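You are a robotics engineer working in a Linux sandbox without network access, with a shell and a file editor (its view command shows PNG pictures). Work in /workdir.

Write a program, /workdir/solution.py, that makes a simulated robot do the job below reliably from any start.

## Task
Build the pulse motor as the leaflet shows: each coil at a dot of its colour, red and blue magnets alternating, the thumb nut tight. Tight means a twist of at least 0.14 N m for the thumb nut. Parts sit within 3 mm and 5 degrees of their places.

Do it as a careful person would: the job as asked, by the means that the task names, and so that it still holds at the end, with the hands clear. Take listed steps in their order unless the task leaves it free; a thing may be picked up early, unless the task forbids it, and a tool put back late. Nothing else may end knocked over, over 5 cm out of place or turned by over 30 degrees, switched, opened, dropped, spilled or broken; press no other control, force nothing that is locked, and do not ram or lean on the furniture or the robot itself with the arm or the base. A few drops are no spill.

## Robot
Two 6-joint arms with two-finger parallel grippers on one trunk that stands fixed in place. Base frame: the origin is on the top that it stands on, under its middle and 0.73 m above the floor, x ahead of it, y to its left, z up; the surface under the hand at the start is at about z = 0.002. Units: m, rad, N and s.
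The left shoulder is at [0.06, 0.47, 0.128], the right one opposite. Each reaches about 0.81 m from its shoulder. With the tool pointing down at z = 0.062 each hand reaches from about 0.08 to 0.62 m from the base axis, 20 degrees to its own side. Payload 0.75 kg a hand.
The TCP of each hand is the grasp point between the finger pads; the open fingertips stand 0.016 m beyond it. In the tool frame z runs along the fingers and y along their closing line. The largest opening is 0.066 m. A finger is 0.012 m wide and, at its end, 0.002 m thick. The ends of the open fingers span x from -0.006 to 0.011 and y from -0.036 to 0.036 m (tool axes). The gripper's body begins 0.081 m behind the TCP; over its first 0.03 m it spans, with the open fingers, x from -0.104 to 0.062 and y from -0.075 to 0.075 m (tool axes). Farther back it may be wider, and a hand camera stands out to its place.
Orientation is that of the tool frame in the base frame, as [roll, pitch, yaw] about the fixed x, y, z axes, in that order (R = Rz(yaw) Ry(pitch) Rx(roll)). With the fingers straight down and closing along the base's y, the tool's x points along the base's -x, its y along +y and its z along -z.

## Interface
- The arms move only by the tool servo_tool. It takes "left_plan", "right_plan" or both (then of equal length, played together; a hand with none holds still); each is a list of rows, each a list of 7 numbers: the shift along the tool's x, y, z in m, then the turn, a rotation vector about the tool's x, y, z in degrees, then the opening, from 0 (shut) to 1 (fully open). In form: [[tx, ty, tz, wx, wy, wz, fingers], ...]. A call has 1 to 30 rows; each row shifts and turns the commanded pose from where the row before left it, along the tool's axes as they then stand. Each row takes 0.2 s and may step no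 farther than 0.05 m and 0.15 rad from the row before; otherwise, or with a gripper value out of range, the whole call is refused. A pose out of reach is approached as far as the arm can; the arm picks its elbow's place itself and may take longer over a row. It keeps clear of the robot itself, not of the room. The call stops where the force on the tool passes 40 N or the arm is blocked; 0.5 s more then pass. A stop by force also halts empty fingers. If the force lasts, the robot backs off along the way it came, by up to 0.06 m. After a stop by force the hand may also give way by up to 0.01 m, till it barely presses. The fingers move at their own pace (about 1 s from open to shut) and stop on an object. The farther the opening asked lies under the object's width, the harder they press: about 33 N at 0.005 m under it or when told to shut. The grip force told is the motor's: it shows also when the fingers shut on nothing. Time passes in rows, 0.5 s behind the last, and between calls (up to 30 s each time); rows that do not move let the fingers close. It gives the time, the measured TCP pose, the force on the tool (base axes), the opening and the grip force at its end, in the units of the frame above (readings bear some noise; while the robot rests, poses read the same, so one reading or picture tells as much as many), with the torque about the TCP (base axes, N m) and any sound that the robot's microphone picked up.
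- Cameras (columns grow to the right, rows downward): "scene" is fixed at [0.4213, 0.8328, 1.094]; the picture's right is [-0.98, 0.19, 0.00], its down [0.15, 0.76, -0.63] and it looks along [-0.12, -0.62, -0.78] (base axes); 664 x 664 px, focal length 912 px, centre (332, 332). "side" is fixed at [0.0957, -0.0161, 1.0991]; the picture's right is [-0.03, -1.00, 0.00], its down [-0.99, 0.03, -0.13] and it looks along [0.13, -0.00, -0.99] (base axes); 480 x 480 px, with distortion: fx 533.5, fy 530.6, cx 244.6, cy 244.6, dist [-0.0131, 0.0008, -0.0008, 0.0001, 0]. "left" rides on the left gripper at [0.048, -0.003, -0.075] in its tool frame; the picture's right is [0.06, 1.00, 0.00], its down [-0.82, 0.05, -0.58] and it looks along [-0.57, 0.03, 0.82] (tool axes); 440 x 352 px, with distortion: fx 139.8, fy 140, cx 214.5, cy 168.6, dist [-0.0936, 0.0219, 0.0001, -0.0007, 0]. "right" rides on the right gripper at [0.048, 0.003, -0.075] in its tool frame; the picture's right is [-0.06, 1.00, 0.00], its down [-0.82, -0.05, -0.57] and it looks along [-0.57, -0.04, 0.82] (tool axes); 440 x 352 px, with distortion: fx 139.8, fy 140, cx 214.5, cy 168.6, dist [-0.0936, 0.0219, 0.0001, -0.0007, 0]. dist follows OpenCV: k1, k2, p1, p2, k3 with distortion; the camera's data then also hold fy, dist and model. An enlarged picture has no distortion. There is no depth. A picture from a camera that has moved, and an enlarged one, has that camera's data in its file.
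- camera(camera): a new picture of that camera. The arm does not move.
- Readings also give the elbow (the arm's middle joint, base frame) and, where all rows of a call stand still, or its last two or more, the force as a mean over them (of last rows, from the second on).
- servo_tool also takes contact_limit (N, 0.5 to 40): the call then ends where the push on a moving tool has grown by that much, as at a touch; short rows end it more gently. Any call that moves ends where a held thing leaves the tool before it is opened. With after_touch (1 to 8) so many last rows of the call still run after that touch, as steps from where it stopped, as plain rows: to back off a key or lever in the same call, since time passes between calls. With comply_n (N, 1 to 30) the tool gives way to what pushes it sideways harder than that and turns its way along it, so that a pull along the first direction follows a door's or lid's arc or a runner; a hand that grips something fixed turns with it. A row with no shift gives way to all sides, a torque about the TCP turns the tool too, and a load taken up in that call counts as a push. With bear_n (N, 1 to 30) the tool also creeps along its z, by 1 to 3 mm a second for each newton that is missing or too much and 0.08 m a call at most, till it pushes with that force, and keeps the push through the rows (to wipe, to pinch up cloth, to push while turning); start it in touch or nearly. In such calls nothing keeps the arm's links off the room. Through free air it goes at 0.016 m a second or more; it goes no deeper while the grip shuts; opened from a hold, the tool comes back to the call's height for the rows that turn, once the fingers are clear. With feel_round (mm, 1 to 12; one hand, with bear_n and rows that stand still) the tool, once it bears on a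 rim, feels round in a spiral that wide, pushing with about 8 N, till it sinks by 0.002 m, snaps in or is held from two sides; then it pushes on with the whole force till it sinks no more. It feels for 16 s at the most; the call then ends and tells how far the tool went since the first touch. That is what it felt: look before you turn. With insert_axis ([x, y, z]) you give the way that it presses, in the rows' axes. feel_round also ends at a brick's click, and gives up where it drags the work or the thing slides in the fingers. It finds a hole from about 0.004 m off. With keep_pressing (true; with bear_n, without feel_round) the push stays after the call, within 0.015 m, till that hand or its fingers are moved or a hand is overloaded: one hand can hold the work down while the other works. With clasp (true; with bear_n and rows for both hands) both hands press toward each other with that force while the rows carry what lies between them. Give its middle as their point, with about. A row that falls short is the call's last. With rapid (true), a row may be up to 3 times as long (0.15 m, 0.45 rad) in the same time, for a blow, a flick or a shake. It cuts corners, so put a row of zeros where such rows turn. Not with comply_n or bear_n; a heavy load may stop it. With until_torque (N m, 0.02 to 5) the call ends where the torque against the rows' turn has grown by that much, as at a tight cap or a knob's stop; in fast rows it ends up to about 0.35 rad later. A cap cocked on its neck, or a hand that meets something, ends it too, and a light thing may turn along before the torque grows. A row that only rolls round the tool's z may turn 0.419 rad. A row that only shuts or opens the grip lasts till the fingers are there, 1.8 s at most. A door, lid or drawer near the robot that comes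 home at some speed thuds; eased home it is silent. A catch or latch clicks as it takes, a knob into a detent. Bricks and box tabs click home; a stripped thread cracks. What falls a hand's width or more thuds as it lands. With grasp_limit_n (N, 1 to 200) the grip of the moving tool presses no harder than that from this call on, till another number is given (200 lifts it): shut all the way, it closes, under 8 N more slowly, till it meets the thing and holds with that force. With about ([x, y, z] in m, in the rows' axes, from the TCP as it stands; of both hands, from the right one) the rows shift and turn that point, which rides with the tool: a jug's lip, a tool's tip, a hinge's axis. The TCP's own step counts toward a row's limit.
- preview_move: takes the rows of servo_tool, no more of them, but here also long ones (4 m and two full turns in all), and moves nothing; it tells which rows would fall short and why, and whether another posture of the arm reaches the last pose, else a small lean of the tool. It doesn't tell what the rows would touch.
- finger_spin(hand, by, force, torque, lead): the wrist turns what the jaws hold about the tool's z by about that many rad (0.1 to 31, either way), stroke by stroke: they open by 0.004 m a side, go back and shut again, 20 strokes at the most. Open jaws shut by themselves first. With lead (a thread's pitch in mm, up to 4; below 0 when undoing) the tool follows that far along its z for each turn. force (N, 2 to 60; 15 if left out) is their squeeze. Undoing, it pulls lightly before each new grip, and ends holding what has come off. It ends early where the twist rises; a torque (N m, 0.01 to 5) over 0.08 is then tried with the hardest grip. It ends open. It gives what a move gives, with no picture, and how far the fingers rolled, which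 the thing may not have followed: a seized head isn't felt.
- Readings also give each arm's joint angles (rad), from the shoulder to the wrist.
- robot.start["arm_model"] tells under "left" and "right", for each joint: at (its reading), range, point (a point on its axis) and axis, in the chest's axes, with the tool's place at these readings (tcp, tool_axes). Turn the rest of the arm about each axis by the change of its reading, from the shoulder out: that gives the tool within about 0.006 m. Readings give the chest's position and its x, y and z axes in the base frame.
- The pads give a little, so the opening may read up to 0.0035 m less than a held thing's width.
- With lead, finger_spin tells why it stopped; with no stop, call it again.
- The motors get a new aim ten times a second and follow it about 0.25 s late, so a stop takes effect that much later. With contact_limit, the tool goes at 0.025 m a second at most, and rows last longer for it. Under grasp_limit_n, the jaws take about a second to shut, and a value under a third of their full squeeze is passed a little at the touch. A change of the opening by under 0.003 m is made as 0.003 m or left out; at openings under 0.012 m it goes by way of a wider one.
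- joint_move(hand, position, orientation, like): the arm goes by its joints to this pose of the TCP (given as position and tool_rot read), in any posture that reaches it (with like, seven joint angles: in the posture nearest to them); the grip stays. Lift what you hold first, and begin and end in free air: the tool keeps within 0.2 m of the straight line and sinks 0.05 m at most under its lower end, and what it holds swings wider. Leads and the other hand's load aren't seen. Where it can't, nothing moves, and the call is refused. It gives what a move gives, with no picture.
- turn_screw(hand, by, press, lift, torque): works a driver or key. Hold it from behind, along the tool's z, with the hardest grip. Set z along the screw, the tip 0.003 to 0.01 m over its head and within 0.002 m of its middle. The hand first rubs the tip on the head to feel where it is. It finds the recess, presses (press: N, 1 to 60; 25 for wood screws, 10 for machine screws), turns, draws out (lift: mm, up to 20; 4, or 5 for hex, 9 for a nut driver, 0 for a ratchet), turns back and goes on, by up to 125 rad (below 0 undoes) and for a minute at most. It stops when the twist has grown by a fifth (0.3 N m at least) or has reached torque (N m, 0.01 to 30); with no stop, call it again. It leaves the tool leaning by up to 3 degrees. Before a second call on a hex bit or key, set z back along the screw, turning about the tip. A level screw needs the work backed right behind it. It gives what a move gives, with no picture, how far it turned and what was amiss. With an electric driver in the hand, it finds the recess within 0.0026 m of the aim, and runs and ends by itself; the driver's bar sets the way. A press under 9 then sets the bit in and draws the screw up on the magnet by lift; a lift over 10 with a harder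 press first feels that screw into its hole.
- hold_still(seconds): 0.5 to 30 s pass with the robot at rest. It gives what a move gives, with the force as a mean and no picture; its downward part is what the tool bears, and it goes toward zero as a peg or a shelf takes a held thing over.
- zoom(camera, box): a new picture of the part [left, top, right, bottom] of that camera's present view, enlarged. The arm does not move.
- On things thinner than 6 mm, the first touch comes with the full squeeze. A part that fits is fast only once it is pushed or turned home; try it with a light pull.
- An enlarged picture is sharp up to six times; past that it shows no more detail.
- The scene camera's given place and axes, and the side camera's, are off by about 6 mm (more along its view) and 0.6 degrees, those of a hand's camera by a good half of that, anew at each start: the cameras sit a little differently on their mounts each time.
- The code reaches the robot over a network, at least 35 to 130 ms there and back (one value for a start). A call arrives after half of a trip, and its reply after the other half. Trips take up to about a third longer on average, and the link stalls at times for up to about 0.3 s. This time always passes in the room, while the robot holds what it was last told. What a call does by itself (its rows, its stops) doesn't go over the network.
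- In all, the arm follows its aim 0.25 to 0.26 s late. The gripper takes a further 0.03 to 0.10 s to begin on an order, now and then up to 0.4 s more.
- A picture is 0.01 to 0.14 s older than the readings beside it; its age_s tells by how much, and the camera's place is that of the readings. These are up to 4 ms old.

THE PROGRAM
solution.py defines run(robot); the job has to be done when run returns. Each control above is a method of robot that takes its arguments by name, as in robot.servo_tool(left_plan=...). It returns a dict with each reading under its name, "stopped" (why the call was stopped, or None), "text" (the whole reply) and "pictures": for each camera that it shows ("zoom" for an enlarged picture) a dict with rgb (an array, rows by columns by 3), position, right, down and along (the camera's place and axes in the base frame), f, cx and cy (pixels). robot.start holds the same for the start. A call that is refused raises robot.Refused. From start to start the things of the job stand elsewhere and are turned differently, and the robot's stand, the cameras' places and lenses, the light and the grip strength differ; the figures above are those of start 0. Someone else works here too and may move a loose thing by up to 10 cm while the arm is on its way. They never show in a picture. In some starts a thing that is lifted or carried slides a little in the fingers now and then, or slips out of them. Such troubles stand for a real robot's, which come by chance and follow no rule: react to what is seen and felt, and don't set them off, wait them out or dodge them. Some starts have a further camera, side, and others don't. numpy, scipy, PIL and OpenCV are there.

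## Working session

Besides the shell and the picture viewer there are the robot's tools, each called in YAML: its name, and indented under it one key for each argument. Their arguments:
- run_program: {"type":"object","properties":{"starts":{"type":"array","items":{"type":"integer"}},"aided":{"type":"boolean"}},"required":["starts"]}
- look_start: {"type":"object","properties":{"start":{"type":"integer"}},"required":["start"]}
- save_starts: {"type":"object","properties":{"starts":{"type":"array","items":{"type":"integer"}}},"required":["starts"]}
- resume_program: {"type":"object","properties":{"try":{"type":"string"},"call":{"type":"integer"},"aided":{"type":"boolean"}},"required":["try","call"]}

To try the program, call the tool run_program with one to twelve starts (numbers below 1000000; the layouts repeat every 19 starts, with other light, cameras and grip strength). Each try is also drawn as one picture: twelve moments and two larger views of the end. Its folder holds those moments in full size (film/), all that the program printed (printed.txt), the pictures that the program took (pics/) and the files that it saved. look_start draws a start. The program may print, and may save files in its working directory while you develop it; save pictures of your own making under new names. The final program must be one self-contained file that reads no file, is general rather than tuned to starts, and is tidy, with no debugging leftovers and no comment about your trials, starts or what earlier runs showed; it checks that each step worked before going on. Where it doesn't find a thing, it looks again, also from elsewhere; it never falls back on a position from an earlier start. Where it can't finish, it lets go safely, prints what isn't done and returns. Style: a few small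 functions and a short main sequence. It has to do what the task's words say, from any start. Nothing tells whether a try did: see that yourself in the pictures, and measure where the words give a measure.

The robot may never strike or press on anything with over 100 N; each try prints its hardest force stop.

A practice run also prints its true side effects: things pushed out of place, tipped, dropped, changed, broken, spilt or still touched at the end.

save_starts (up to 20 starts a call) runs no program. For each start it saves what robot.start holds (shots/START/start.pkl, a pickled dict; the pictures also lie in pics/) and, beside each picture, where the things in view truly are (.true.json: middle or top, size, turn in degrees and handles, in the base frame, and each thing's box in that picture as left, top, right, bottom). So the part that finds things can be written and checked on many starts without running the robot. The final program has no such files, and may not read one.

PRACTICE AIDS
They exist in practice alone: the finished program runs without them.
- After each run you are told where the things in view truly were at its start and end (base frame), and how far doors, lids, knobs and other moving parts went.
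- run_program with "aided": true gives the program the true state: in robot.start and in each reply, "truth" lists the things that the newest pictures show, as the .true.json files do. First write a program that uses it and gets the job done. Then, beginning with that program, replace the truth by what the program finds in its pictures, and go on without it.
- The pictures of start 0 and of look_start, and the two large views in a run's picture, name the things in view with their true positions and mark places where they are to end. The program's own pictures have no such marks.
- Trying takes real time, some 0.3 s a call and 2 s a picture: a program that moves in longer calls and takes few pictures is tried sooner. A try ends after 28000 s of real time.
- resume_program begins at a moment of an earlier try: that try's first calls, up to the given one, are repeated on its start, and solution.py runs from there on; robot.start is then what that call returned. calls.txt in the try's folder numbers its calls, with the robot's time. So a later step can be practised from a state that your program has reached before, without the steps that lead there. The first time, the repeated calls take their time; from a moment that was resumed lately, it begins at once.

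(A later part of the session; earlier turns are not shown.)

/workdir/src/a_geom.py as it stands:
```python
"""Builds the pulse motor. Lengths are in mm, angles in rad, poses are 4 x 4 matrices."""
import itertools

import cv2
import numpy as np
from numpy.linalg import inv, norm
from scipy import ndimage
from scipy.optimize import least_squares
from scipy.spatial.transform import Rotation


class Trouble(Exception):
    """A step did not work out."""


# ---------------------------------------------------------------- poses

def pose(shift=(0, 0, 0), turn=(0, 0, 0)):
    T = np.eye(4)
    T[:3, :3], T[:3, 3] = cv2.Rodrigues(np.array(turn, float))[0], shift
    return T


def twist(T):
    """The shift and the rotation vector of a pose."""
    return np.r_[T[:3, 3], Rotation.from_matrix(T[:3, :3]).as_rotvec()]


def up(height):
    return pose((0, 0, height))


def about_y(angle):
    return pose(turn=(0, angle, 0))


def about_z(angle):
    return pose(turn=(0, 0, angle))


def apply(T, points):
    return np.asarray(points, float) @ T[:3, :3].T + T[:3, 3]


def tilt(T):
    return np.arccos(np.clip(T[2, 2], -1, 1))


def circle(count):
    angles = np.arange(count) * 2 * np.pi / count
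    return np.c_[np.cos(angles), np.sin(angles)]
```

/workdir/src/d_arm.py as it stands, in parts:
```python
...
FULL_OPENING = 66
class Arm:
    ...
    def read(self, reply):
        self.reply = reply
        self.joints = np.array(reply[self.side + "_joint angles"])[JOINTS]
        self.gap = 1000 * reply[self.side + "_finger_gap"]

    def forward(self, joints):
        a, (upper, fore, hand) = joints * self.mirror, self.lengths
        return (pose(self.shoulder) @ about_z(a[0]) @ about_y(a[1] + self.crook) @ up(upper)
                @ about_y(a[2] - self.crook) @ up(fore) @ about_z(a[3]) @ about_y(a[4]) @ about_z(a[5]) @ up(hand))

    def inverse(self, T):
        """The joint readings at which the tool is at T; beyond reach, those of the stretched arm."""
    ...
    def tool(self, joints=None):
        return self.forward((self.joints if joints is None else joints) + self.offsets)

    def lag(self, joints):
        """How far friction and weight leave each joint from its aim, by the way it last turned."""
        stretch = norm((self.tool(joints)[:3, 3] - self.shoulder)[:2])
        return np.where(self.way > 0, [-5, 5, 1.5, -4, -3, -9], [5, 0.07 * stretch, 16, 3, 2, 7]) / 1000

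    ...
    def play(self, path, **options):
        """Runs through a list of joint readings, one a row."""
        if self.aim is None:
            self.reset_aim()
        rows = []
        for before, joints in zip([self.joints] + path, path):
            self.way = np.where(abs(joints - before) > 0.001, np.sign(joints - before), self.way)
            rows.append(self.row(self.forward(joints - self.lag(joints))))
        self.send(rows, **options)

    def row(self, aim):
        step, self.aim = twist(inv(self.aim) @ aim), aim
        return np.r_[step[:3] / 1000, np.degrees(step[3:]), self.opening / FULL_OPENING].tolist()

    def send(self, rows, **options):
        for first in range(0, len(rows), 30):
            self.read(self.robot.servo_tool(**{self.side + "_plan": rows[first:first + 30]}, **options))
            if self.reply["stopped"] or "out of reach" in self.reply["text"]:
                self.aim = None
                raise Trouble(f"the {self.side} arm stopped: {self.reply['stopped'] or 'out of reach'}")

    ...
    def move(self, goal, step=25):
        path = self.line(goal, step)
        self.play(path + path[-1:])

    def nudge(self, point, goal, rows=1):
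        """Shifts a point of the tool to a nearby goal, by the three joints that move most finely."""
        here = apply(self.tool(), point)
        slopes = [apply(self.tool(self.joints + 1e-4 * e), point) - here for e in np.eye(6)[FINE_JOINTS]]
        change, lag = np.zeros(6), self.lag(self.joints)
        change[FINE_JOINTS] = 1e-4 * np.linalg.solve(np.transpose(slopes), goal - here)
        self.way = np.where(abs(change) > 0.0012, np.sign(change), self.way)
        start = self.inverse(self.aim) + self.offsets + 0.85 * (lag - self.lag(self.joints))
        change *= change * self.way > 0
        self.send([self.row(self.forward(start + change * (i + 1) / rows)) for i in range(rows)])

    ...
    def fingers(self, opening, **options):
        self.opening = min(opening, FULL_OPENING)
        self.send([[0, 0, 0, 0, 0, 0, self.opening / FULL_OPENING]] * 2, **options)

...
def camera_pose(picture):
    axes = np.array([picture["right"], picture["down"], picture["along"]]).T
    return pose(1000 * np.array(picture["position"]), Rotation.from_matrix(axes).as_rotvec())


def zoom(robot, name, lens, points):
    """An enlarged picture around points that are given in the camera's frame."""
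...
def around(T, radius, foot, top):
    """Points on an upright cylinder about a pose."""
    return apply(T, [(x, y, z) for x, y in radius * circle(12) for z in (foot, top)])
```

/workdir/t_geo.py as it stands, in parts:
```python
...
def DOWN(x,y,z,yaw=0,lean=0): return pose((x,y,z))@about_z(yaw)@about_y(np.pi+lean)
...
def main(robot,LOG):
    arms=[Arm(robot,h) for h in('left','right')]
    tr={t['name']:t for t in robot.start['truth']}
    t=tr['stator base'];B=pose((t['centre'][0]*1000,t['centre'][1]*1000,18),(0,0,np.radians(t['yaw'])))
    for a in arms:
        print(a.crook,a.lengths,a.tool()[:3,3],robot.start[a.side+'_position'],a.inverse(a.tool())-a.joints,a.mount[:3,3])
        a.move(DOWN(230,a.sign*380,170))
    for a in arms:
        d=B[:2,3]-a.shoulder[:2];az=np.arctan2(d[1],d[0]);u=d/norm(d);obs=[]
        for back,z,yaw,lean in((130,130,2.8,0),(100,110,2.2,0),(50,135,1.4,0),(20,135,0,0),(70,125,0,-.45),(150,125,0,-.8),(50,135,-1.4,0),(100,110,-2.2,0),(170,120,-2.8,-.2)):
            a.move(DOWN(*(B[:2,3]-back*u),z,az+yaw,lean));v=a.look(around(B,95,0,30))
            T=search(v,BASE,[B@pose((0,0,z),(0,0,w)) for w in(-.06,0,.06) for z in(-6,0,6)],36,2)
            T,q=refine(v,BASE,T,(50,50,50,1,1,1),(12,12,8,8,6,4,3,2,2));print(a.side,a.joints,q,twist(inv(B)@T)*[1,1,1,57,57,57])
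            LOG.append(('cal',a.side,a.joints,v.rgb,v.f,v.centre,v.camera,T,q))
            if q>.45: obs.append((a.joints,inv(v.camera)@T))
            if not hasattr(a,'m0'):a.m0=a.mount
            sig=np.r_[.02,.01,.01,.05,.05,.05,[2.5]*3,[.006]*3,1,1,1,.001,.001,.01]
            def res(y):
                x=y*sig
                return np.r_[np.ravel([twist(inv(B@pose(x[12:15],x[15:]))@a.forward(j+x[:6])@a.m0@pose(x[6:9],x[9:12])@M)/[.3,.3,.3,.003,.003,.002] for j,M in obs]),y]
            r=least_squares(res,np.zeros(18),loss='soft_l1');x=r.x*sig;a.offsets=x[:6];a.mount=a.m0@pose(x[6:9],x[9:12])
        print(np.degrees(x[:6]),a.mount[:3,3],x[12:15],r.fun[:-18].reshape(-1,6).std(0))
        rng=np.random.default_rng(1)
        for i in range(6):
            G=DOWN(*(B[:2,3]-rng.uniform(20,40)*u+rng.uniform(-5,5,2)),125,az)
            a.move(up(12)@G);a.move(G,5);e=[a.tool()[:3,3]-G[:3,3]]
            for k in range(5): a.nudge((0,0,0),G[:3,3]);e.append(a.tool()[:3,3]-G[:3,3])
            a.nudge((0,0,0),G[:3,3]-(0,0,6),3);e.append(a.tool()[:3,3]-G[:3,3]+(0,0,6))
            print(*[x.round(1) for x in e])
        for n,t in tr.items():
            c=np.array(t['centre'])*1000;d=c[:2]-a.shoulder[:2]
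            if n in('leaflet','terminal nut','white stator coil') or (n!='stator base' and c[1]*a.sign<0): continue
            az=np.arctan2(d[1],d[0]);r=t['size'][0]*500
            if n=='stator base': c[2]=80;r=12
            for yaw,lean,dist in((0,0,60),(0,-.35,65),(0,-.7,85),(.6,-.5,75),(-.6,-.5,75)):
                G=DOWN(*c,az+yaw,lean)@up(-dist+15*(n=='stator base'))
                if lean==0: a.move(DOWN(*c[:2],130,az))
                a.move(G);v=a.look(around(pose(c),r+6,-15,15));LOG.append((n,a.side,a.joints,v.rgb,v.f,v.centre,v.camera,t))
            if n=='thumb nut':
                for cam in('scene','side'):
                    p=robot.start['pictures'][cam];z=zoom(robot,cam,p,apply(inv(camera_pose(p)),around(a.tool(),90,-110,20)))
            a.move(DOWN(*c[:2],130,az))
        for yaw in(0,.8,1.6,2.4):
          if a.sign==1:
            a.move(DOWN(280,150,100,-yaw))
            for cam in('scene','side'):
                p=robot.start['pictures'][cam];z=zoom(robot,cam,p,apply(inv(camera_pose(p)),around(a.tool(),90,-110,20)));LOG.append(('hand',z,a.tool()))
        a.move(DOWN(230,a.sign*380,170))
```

View /workdir/v/a.png

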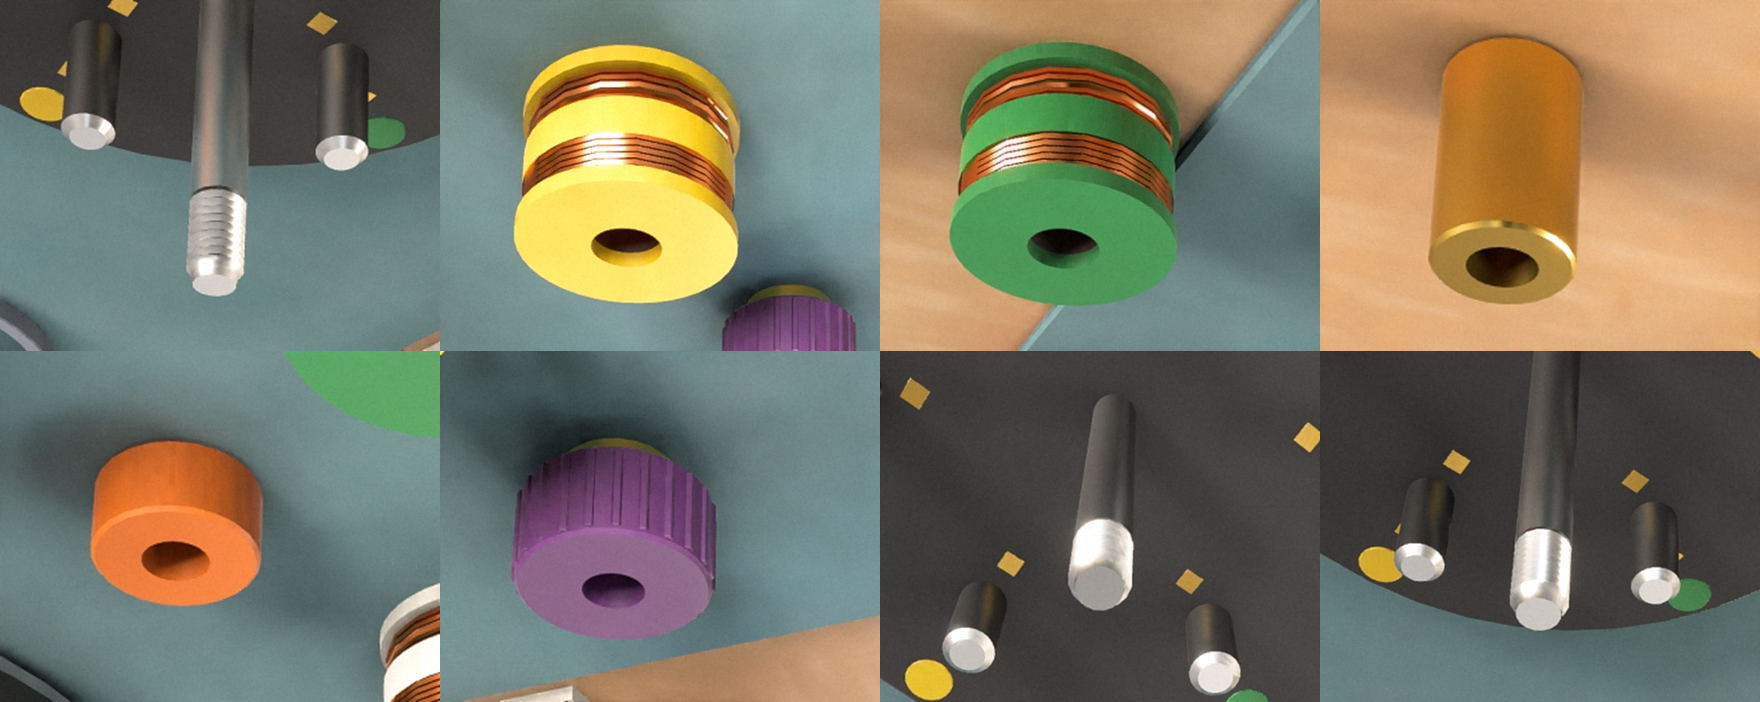

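View /workdir/v/b.png

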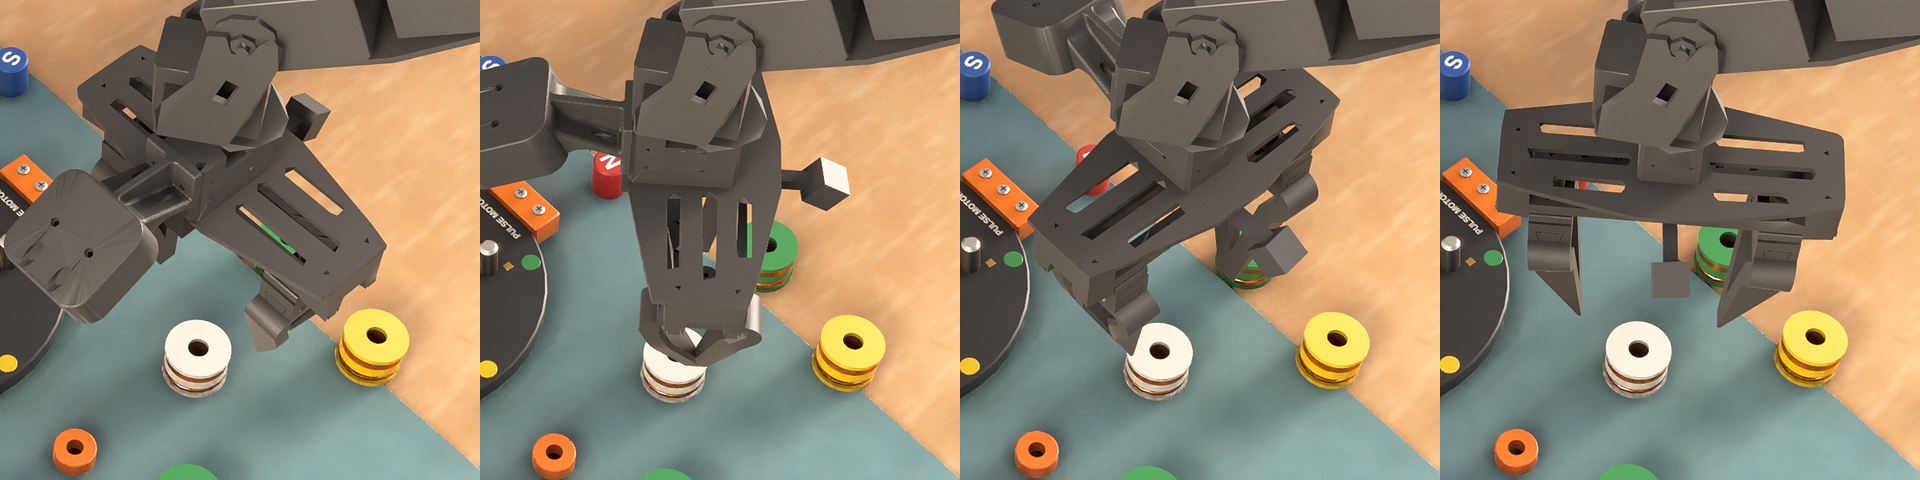

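```bash
cd /workdir; python3 - <<'E'
s=open('src/d_arm.py').read()
s=s.replace('''            rows.append(self.row(self.forward(joints - self.lag(joints))))''','''            rows += self.rows(self.forward(joints - self.lag(joints)))''')
s=s.replace('''    def row(self, aim):
        step, self.aim = twist(inv(self.aim) @ aim), aim
        return np.r_[step[:3] / 1000, np.degrees(step[3:]), self.opening / FULL_OPENING].tolist()
''','''    def rows(self, aim):
        """The rows, mostly one, that take the commanded pose on to a new aim."""
        shift, turn = np.split(twist(inv(self.aim) @ aim), 2)
        self.aim, count = aim, 1 + int(max(norm(shift) / 48, norm(turn) / 0.145))
        return [np.r_[apply(pose(turn=-turn * i / count), shift) / 1000 / count, np.degrees(turn) / count,
                      self.opening / FULL_OPENING].tolist() for i in range(count)]
''')
s=s.replace("self.send([self.row(self.forward(start + change * (i + 1) / rows)) for i in range(rows)])","self.send([row for i in range(rows) for row in self.rows(self.forward(start + change * (i + 1) / rows))])")
open('src/d_arm.py','w').write(s)
s=open('t_geo.py').read()
a=s.index("        for i in range(6):");b=s.index("        for n,t in tr.items():")
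s=s[:a]+'''        for i in range(3):
            G=DOWN(*(B[:2,3]-rng.uniform(0,20)*u+rng.uniform(-5,5,2)),122,az)
            for st in (2,5,20):
              e=[];d=np.array([-u[1],u[0]])
              for k in range(6):
                G2=pose((*(k*0.4*(u+d)),0))@G
                a.move(up(12)@G2);a.move(G2,st);m=a.tool()[:3,3]-G2[:3,3];e.append((m[:2]@u,m[:2]@d,m[2]))
              print('step',st,*[x.round(1) for x in np.array(e).T])
            e=[]
            a.move(up(22)@G)
            for k in range(7):
                G2=up(18-3*k)@G;a.play([a.inverse(G2)]);m=a.tool()[:3,3]-G2[:3,3];e.append((m[:2]@u,m[:2]@d,m[2]))
            print('down  ',*[x.round(1) for x in np.array(e).T])
'''+s[b:]
s=s.replace("if n in('leaflet','terminal nut','white stator coil') or","if a.sign==1 or n in('leaflet','terminal nut','white stator coil') or").replace("if a.sign==1:\n","if 0:\n")
s=s.replace("        a.move(DOWN(230,a.sign*380,170))\nE","")
s+='''        a.move(DOWN(330,a.sign*100,190,np.pi*0.7*a.sign*-1));z=robot.zoom(camera=a.side,box=[0,0,440,352])['pictures']['zoom'];LOG.append(('full',z,a.tool(),a.mount))
        a.move(DOWN(330,a.sign*100,190,0));z=robot.zoom(camera=a.side,box=[0,0,440,352])['pictures']['zoom'];LOG.append(('full',z,a.tool(),a.mount))
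        for g in (30,0,66):
            a.fingers(g);z=robot.zoom(camera=a.side,box=[140,110,290,230])['pictures']['zoom'];LOG.append(('fing',z,a.gap,a.mount))
        a.move(DOWN(230,a.sign*380,170))
    for cam in('scene','side'):
        p=robot.start['pictures'][cam];z=zoom(robot,cam,p,apply(inv(camera_pose(p)),around(pose((600,0,0)),210,0,260)));LOG.append(('leaf',z))
'''
open('t_geo.py','w').write(s)
E
cat src/a_geom.py src/c_vision.py src/d_arm.py t_geo.py > solution.py
```

```text
(no output)
```

run_program:
  starts: [8]
  aided: true

```text
start 8: the program crashed; ended at 467 s after 348 calls; force stops 0; side effects: none; picture: runs/008_start8/film.png
truly, at the start (base frame, m): stator base middle [0.347, 0.01, 0.047], turned -90.0 degrees; yellow stator coil middle [0.175, -0.033, 0.011], turned 106.0 degrees; green stator coil middle [0.341, 0.22, 0.013], turned -53.0 degrees; white stator coil middle [0.477, 0.054, 0.013], turned 137.0 degrees; yellow stator coil middle [0.427, 0.128, 0.013], turned 64.0 degrees; green stator coil middle [0.212, 0.201, 0.013], turned 146.0 degrees; white stator coil middle [0.213, 0.062, 0.013], turned -164.0 degrees; brass spacer middle [0.429, 0.184, 0.015], turned -131.0 degrees; magnet rotor middle [0.388, -0.213, 0.016], turned -89.0 degrees; red magnet plug middle [0.132, -0.318, 0.012], turned -150.0 degrees; blue magnet plug middle [0.467, -0.088, 0.014], turned 128.0 degrees; red magnet plug middle [0.171, -0.172, 0.012], turned 98.0 degrees; blue magnet plug middle [0.261, -0.121, 0.014], turned 143.0 degrees; thrust collar middle [0.362, 0.164, 0.007], turned 43.0 degrees; thumb nut middle [0.384, 0.298, 0.011], turned -107.0 degrees; leaflet middle [0.625, -0.01, 0.133], turned -91.0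 degrees
truly, at the end (base frame, m): stator base middle [0.347, 0.01, 0.047], turned -90.0 degrees; yellow stator coil middle [0.175, -0.033, 0.011], turned 106.0 degrees; green stator coil middle [0.341, 0.22, 0.013], turned -53.0 degrees; white stator coil middle [0.477, 0.054, 0.013], turned 137.0 degrees; yellow stator coil middle [0.427, 0.128, 0.013], turned 64.0 degrees; green stator coil middle [0.212, 0.201, 0.013], turned 146.0 degrees; white stator coil middle [0.213, 0.062, 0.013], turned -164.0 degrees; brass spacer middle [0.429, 0.184, 0.015], turned -131.0 degrees; magnet rotor middle [0.388, -0.213, 0.016], turned -89.0 degrees; red magnet plug middle [0.132, -0.318, 0.012], turned -150.0 degrees; blue magnet plug middle [0.467, -0.088, 0.014], turned 128.0 degrees; red magnet plug middle [0.171, -0.172, 0.012], turned 98.0 degrees; blue magnet plug middle [0.261, -0.121, 0.014], turned 143.0 degrees; thrust collar middle [0.362, 0.164, 0.007], turned 43.0 degrees; thumb nut middle [0.384, 0.298, 0.011], turned -107.0 degrees; voltmeter middle [0.303, 0.448, 0.014], turned -86.0 degrees
.06  0.28  1.57 -0.1   1.49  2.84] 0.4810126582278481 [  7.79   8.89  11.63 -29.53  15.62  -5.15]
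[ 0.23  0.    0.3   1.85 -0.56  0.01] [ 50.97   1.5  -77.21] [-5.36  1.27  0.41] [13.59  7.33 11.67 53.65 28.94 16.29]
step 2 [0.6 0.2 0.4 0.8 0.7 0.5] [ 2.9  0.   0.6 -0.8  3.1  1.1] [3.9 0.  2.7 2.8 0.3 4.8]
step 5 [ 1.4  0.6 -0.5  0.   0.4 -0.4] [ 3.   2.1  0.7  1.1 -0.5  0.5] [ 1.7  1.7 -0.3 -0.   1.  -0.5]
step 20 [ 0.8 -0.2  0.2 -0.3 -0.2 -0.9] [ 1.9  1.9  0.7  0.3 -0.8  2.1] [ 3.4  0.1  0.1  1.   0.  -0.9]
down   [ 0.8  0.6  0.8  0.9 -0.3 -0.1 -0.3] [0.8 0.8 0.8 0.8 0.8 0.8 0.4] [-0.3 -0.5  0.1  0.4  0.5  0.1 -1.2]
step 2 [ 0.  -0.6 -1.3 -0.5 -0.7  0.4] [ 5.9 -0.4  0.6  2.6  3.1  0.2] [ 0.5 -3.8  5.8 -2.9  5.6  1.3]
step 5 [-0.5 -0.8 -1.   0.1 -1.6 -0.4] [ 1.4 -0.4  0.   1.4 -0.9  0.1] [-0.6 -2.2 -0.  -1.8  0.9 -1.9]
step 20 [-2.7 -1.2 -1.2 -1.2 -1.  -0.7] [ 1.5 -0.1 -1.2 -0.1  1.   1. ] [-4.9 -2.8 -0.1 -2.2 -0.3 -0.4]
down   [-0.2 -0.5 -1.1 -0.9  0.3  0.4  0.2] [ 0.   0.4  0.8  0.4 -0.4  0.4  0.4] [ 0.8 -0.9 -0.1  0.8 -0.3 -0.   1.1]
step 2 [ 0.2 -0.7 -1.8 -0.3 -0.8 -0.4] [ 1.2 -0.2 -0.1  0.1  1.5 -0.2] [ 0.6 -1.6  1.3 -1.6 -2.8 -0.8]
step 5 [-0.1 -1.3 -0.2 -0.4 -0.4  0.3] [ 1.6 -0.2 -0.2 -1.   0.8  0.8] [ 3.2 -3.2  0.1 -0.6 -4.8  0.5]
step 20 [-1.  -0.3  0.4  0.  -0.8 -0.8] [ 1.3  1.9 -0.6 -0.2 -0.3  0.4] [ 0.1 -1.2  1.1 -1.  -1.8 -2.3]
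down   [-0.1  0.1  0.2  0.9  0.1 -0.1 -0.1] [-0.6 -1.  -1.  -1.  -1.4  0.6  1. ] [-1.9 -0.9  1.7 -3.5 -1.3 -0.4 -3.6]
Traceback (most recent call last):
  File "solution.py", line 326, in run
    try: main(robot,LOG)
         ~~~~^^^^^^^^^^^
  File "solution.py", line 372, in main
    a.move(G);v=a.look(around(pose(c),r+6,-15,15));LOG.append((n,a.side,a.joints,v.rgb,v.f,v.centre,v.camera,t))
    ~~~~~~^^^
  File "solution.py", line 265, in move
    self.play(path + path[-1:])
    ~~~~~~~~~^^^^^^^^^^^^^^^^^^
  File "solution.py", line 235, in play
    self.send(rows, **options)
    ~~~~~~~~~^^^^^^^^^^^^^^^^^
  File "solution.py", line 249, in send
    raise Trouble(f"the {self.side} arm stopped: {self.reply['stopped'] or 'out of reach'}")
<run_path>.Trouble: the right arm stopped: stopped in row 4 (right hand): the arm was blocked (upper arm on something outside); the commanded pose is now the measured one
```

```bash
cd /workdir; d=$(ls -d runs/* | tail -1); grep -v -e ^left -e ^right $d/printed.txt | head -15
```

```text
0.19575560984755302 [305.88 299.95 199.66] [347.98  61.45 237.62] [0.3474, 0.0612, 0.237] [ 0. -0.  0. -0. -0.  0.] [ 48.22  -4.36 -73.27]
0.19581628531125916 [305.92 300.03 199.74] [ 302.32 -183.14  239.66] [0.3022, -0.1829, 0.2398] [ 0. -0.  0. -0.  0.  0.] [ 48.24   3.26 -75.09]
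[ 1.79 -0.32  0.27 -1.18 -1.55 -1.76] [ 47.3   -4.8  -77.82] [ 5.2   1.99 -1.48] [1.03 1.04 1.5  0.42 0.58 0.53]
step 2 [-0.  -0.5 -0.4 -0.5  0.1 -0.1] [ 1.3 -0.5 -0.3 -0.7 -1.5 -0.1] [-2.9  5.3  2.5 -1.9  6.8  1.7]
step 5 [-0.9 -0.1 -0.   0.2  0.2 -0.3] [-3.3 -1.  -1.8  0.  -2.2 -0.1] [-0.6  2.7 -0.1  0.8  2.   1.7]
step 20 [-0.1 -0.5 -1.3 -0.4 -0.2 -1.2] [-1.   0.5  0.7 -0.7 -0.5 -0.6] [2.2 2.7 1.5 1.9 1.4 1. ]
down   [-0.1 -0.4 -0.1 -0.2 -0.6 -0.3 -0.3] [-0.2 -1.  -0.2 -0.2 -0.2 -0.2 -0.2] [ 0.8 -0.9  0.6  1.9  2.5 -0.5 -2.8]
step 2 [-0.4  1.1  0.3 -0.2 -0.  -0.6] [-1.  -1.3 -0.3 -1.5 -0.9 -1.2] [ 2.5 -0.   2.4 -2.6  2.5 -6.4]
step 5 [-0.3 -0.7 -0.1 -1.1 -0.5  0.3] [ 2.1 -1.1  0.9 -0.4 -0.8  0.2] [ 6.1  0.4  2.6 -1.7  2.6  4.2]
step 20 [ 1.1 -0.1  0.1  1.  -0.7 -1.5] [-0.3 -0.3  0.3  0.  -0.4 -1.2] [ 0.4  4.6  1.6  4.  -0.5 -0. ]
down   [ 0.5 -0.1  0.7 -0.5 -0.2 -0.7  0. ] [-0.7  0.1 -0.9  1.1 -1.  -1.8  0.1] [ 0.7  2.1  2.6  2.5  2.2 -0.6  2.6]
step 2 [-0.5 -0.2 -0.9 -1.4 -0.9 -0.8] [-0.7  0.3 -1.1  0.6  0.3 -0.2] [ 0.4  5.8 -0.1  5.2 -1.5  5.8]
step 5 [-0.  -0.3  1.3  0.   0.2  0.3] [-0.7  0.4 -0.  -0.8  2.1  1.7] [-0.1  0.   7.9  3.2  2.6  0. ]
step 20 [-0.8 -1.1 -1.4  0.   1.   1.7] [ 1.6  0.4 -0.   0.6 -0.  -0.7] [-2.8  4.  -1.2  1.5 -1.6  3.7]
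down   [ 0.8  0.5  0.1  1.4  0.9  1.1 -0.1] [ 1.6  0.4  1.2  0.4  0.1 -0.4 -1.4] [3.5 3.1 2.5 0.5 1.7 3.6 2.5]
```

```bash
cd /workdir && ls && cat src/a_geom.py src/c_vision.py
```

```text
ana1.py
ana2.py
ana3.py
ana4.py
ana5.py
ana6.py
ana7.py
cal5.pkl
explib.py
kin.py
kin5.pkl
lay.py
mont.py
pics
runs
rz.py
shots
solution.py
src
start0
t_geo.py
v
vis0.py
"""Builds the pulse motor. Lengths are in mm, angles in rad, poses are 4 x 4 matrices."""
import itertools

import cv2
import numpy as np
from numpy.linalg import inv, norm
from scipy import ndimage
from scipy.optimize import least_squares
from scipy.spatial.transform import Rotation


class Trouble(Exception):
    """A step did not work out."""


# ---------------------------------------------------------------- poses

def pose(shift=(0, 0, 0), turn=(0, 0, 0)):
    T = np.eye(4)
    T[:3, :3], T[:3, 3] = cv2.Rodrigues(np.array(turn, float))[0], shift
    return T


def twist(T):
    """The shift and the rotation vector of a pose."""
    return np.r_[T[:3, 3], Rotation.from_matrix(T[:3, :3]).as_rotvec()]


def up(height):
    return pose((0, 0, height))


def about_y(angle):
    return pose(turn=(0, angle, 0))


def about_z(angle):
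    return pose(turn=(0, 0, angle))


def apply(T, points):
    return np.asarray(points, float) @ T[:3, :3].T + T[:3, 3]


def tilt(T):
    return np.arccos(np.clip(T[2, 2], -1, 1))


def circle(count):
    angles = np.arange(count) * 2 * np.pi / count
    return np.c_[np.cos(angles), np.sin(angles)]


# ---------------------------------------------------------------- measuring shapes in pictures

class View:
    """An undistorted picture together with its camera's pose."""

    def __init__(self, picture, camera):
        self.rgb, self.camera = picture["rgb"], camera
        self.f, self.centre = picture["f"], np.array([picture["cx"], picture["cy"]]) - 0.5
        self.lab = cv2.GaussianBlur(cv2.cvtColor(np.float32(self.rgb / 255), cv2.COLOR_RGB2Lab), (0, 0), 0.8)

    def pixels(self, points):
        local = apply(inv(self.camera), points)
        return self.f * local[..., :2] / np.maximum(local[..., 2:], 1) + self.centre

    def shows(self, points):
        uv = self.pixels(points)
        return (uv > 3).all(-1) & (uv < np.array(self.rgb.shape[1::-1]) - 4).all(-1)


def sample(image, uv, border=cv2.BORDER_REPLICATE):
    return cv2.remap(image, np.float32(uv), None, cv2.INTER_LINEAR, borderMode=border)


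def hidden(points, eye, drums, margin=-0.1):
    """Which of the points lie behind one of the upright cylinders."""
    result, ray = np.zeros(len(points), bool), eye - points + 1e-9
    for x, y, radius, foot, top in drums:
        ends = np.sort(np.clip((np.array([[foot], [top - 0.1]]) - points[:, 2]) / ray[:, 2], 0, 1), axis=0)
        start = points[:, :2] - (x, y)
        nearest = np.clip(-(start * ray[:, :2]).sum(1) / (ray[:, :2] ** 2).sum(1), *ends)
        result |= (ends[1] > ends[0]) & (norm(start + nearest[:, None] * ray[:, :2], axis=1) < radius + margin)
    return result


def outline(view, shape, T, step=1.5):
    """The visible edge points of a shape at pose T: in its own frame, as pixels, and their normals."""
    eye, lines, pieces = apply(inv(T), view.camera[:3, 3]), list(shape.lines), []
    for x, y, radius, z in shape.rings:
        c, s = circle(int(18 * radius ** 0.5 / step)).T
        pieces.append(np.c_[x + radius * c, y + radius * s, z + 0 * c, -s, c, 0 * c])
    for x, y, radius, foot, top in shape.drums:
        distance = np.hypot(eye[0] - x, eye[1] - y)
        for side in (1, -1) if distance > 1.5 * radius else ():
            angle = np.arctan2(eye[1] - y, eye[0] - x) + side * np.arccos(radius / distance)
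            lines.append([(x + radius * np.cos(angle), y + radius * np.sin(angle), z) for z in (foot, top)])
    for a, b in np.array(lines, float):
        along = np.linspace(a, b, 2 + int(3 * norm(b - a) ** 0.5 / step))[1:-1]
        pieces.append(np.c_[along, 0 * along + (b - a) / norm(b - a)])
    points, tangents = np.hsplit(np.vstack(pieces), 2)
    seen = ~hidden(points, eye, shape.drums)
    points, tangents = points[seen], tangents[seen]
    uv = view.pixels(apply(T, points))
    ahead = view.pixels(apply(T, points + 0.01 * tangents)) - uv
    return points, uv, ahead[:, ::-1] * (-1, 1) / (norm(ahead, axis=1, keepdims=True) + 1e-12)


def edge_field(lab):
    """Per pixel, the doubled direction of the colour gradient, of length near 1 on a clear edge."""
    gx, gy = cv2.Sobel(lab, -1, 1, 0) / 8, cv2.Sobel(lab, -1, 0, 1) / 8
    xx, yy, xy = (gx * gx).sum(2), (gy * gy).sum(2), (gx * gy).sum(2)
    return cv2.GaussianBlur(np.dstack([xx - yy, 2 * xy]) / (xx + yy + 9)[..., None], (0, 0), 0.7)


def search(view, shape, guesses, span, step=1.0):
    """The guess and level shift of it that lay the shape best on the picture's edges."""
    depth = apply(inv(view.camera), guesses[0][:3, 3])[2]
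    scale = np.clip(1.3 * depth / (view.f * step), 0.1, 1)
    field = edge_field(cv2.resize(view.lab, None, fx=scale, fy=scale, interpolation=cv2.INTER_AREA))
    grid = np.arange(-span, span + step / 2, step)
    shifts, results = np.array([(x, y, 0) for x in grid for y in grid]), []
    for T in guesses:
        points, _, normals = outline(view, shape, T, 2.5)
        uv = (view.pixels(apply(T, points) + shifts[:, None]) + 0.5) * scale - 0.5
        doubled = np.c_[normals[:, 0] ** 2 - normals[:, 1] ** 2, 2 * normals.prod(1)]
        scores = (sample(field, uv, cv2.BORDER_CONSTANT) * doubled).sum((1, 2)) / len(points)
        results.append((scores.max(), pose(shifts[scores.argmax()]) @ T))
    return max(results, key=lambda result: result[0])[1]


def nearest_edges(view, uv, normals, reach):
    """For each pixel, the edge found along its normal and how clear that is, from 0 to 1."""
    steps = np.arange(-reach - 1.5, reach + 1.6, 0.5)
    across = uv[:, None] + steps[:, None] * normals[:, None]
    profile = sum(sample(view.lab, across + side * normals[:, None, ::-1] * (1, -1)) for side in (-1.5, 0, 1.5))
    slope, steps = norm(profile[:, 2:] - profile[:, :-2], axis=2) / 3, steps[2:-2]
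    before, here, after = slope[:, :-2], slope[:, 1:-1], slope[:, 2:]
    peak = (here >= before) & (here > after) & (here > 1)
    best = np.arange(len(uv)), (peak * np.sqrt(here) * np.exp(-(steps / reach) ** 2)).argmax(1)
    before, here, after = before[best], here[best], after[best]
    offset = steps[best[1]] + 0.25 * np.clip((before - after) / (before - 2 * here + after - 1e-6), -1, 1)
    return uv + offset[:, None] * normals, peak[best] * here ** 2 / (here ** 2 + 9)


def refine(view, shape, guess, spread, reaches=(8, 6, 4, 3, 2, 2)):
    """Fits the pose to the edges, within about spread of the guess; also gives the share of edges met."""
    T, prior = guess, np.diag(1 / np.array(spread, float) ** 2)
    for reach in reaches:
        points, uv, normals = outline(view, shape, T)
        seen = view.shows(apply(T, points))
        if seen.sum() < 25:
            return T, 0.0
        points, uv, normals = points[seen], uv[seen], normals[seen]
        edges, clear = nearest_edges(view, uv, normals, reach)
        slopes = 1e4 * np.array([((view.pixels(apply(T @ pose(e[:3], e[3:]), points)) - uv) * normals).sum(1)
                                 for e in 1e-4 * np.eye(6)])
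        for _ in range(5):
            miss = ((edges - view.pixels(apply(T, points))) * normals).sum(1)
            weighted = slopes * clear / (1 + (miss / (0.35 * reach)) ** 2) ** 2
            change = np.linalg.solve(weighted @ slopes.T + prior, weighted @ miss + prior @ twist(inv(T) @ guess))
            T = T @ pose(change[:3], change[3:])
    return T, np.mean((abs(miss) < 1.2) & (clear > 0.2))
```

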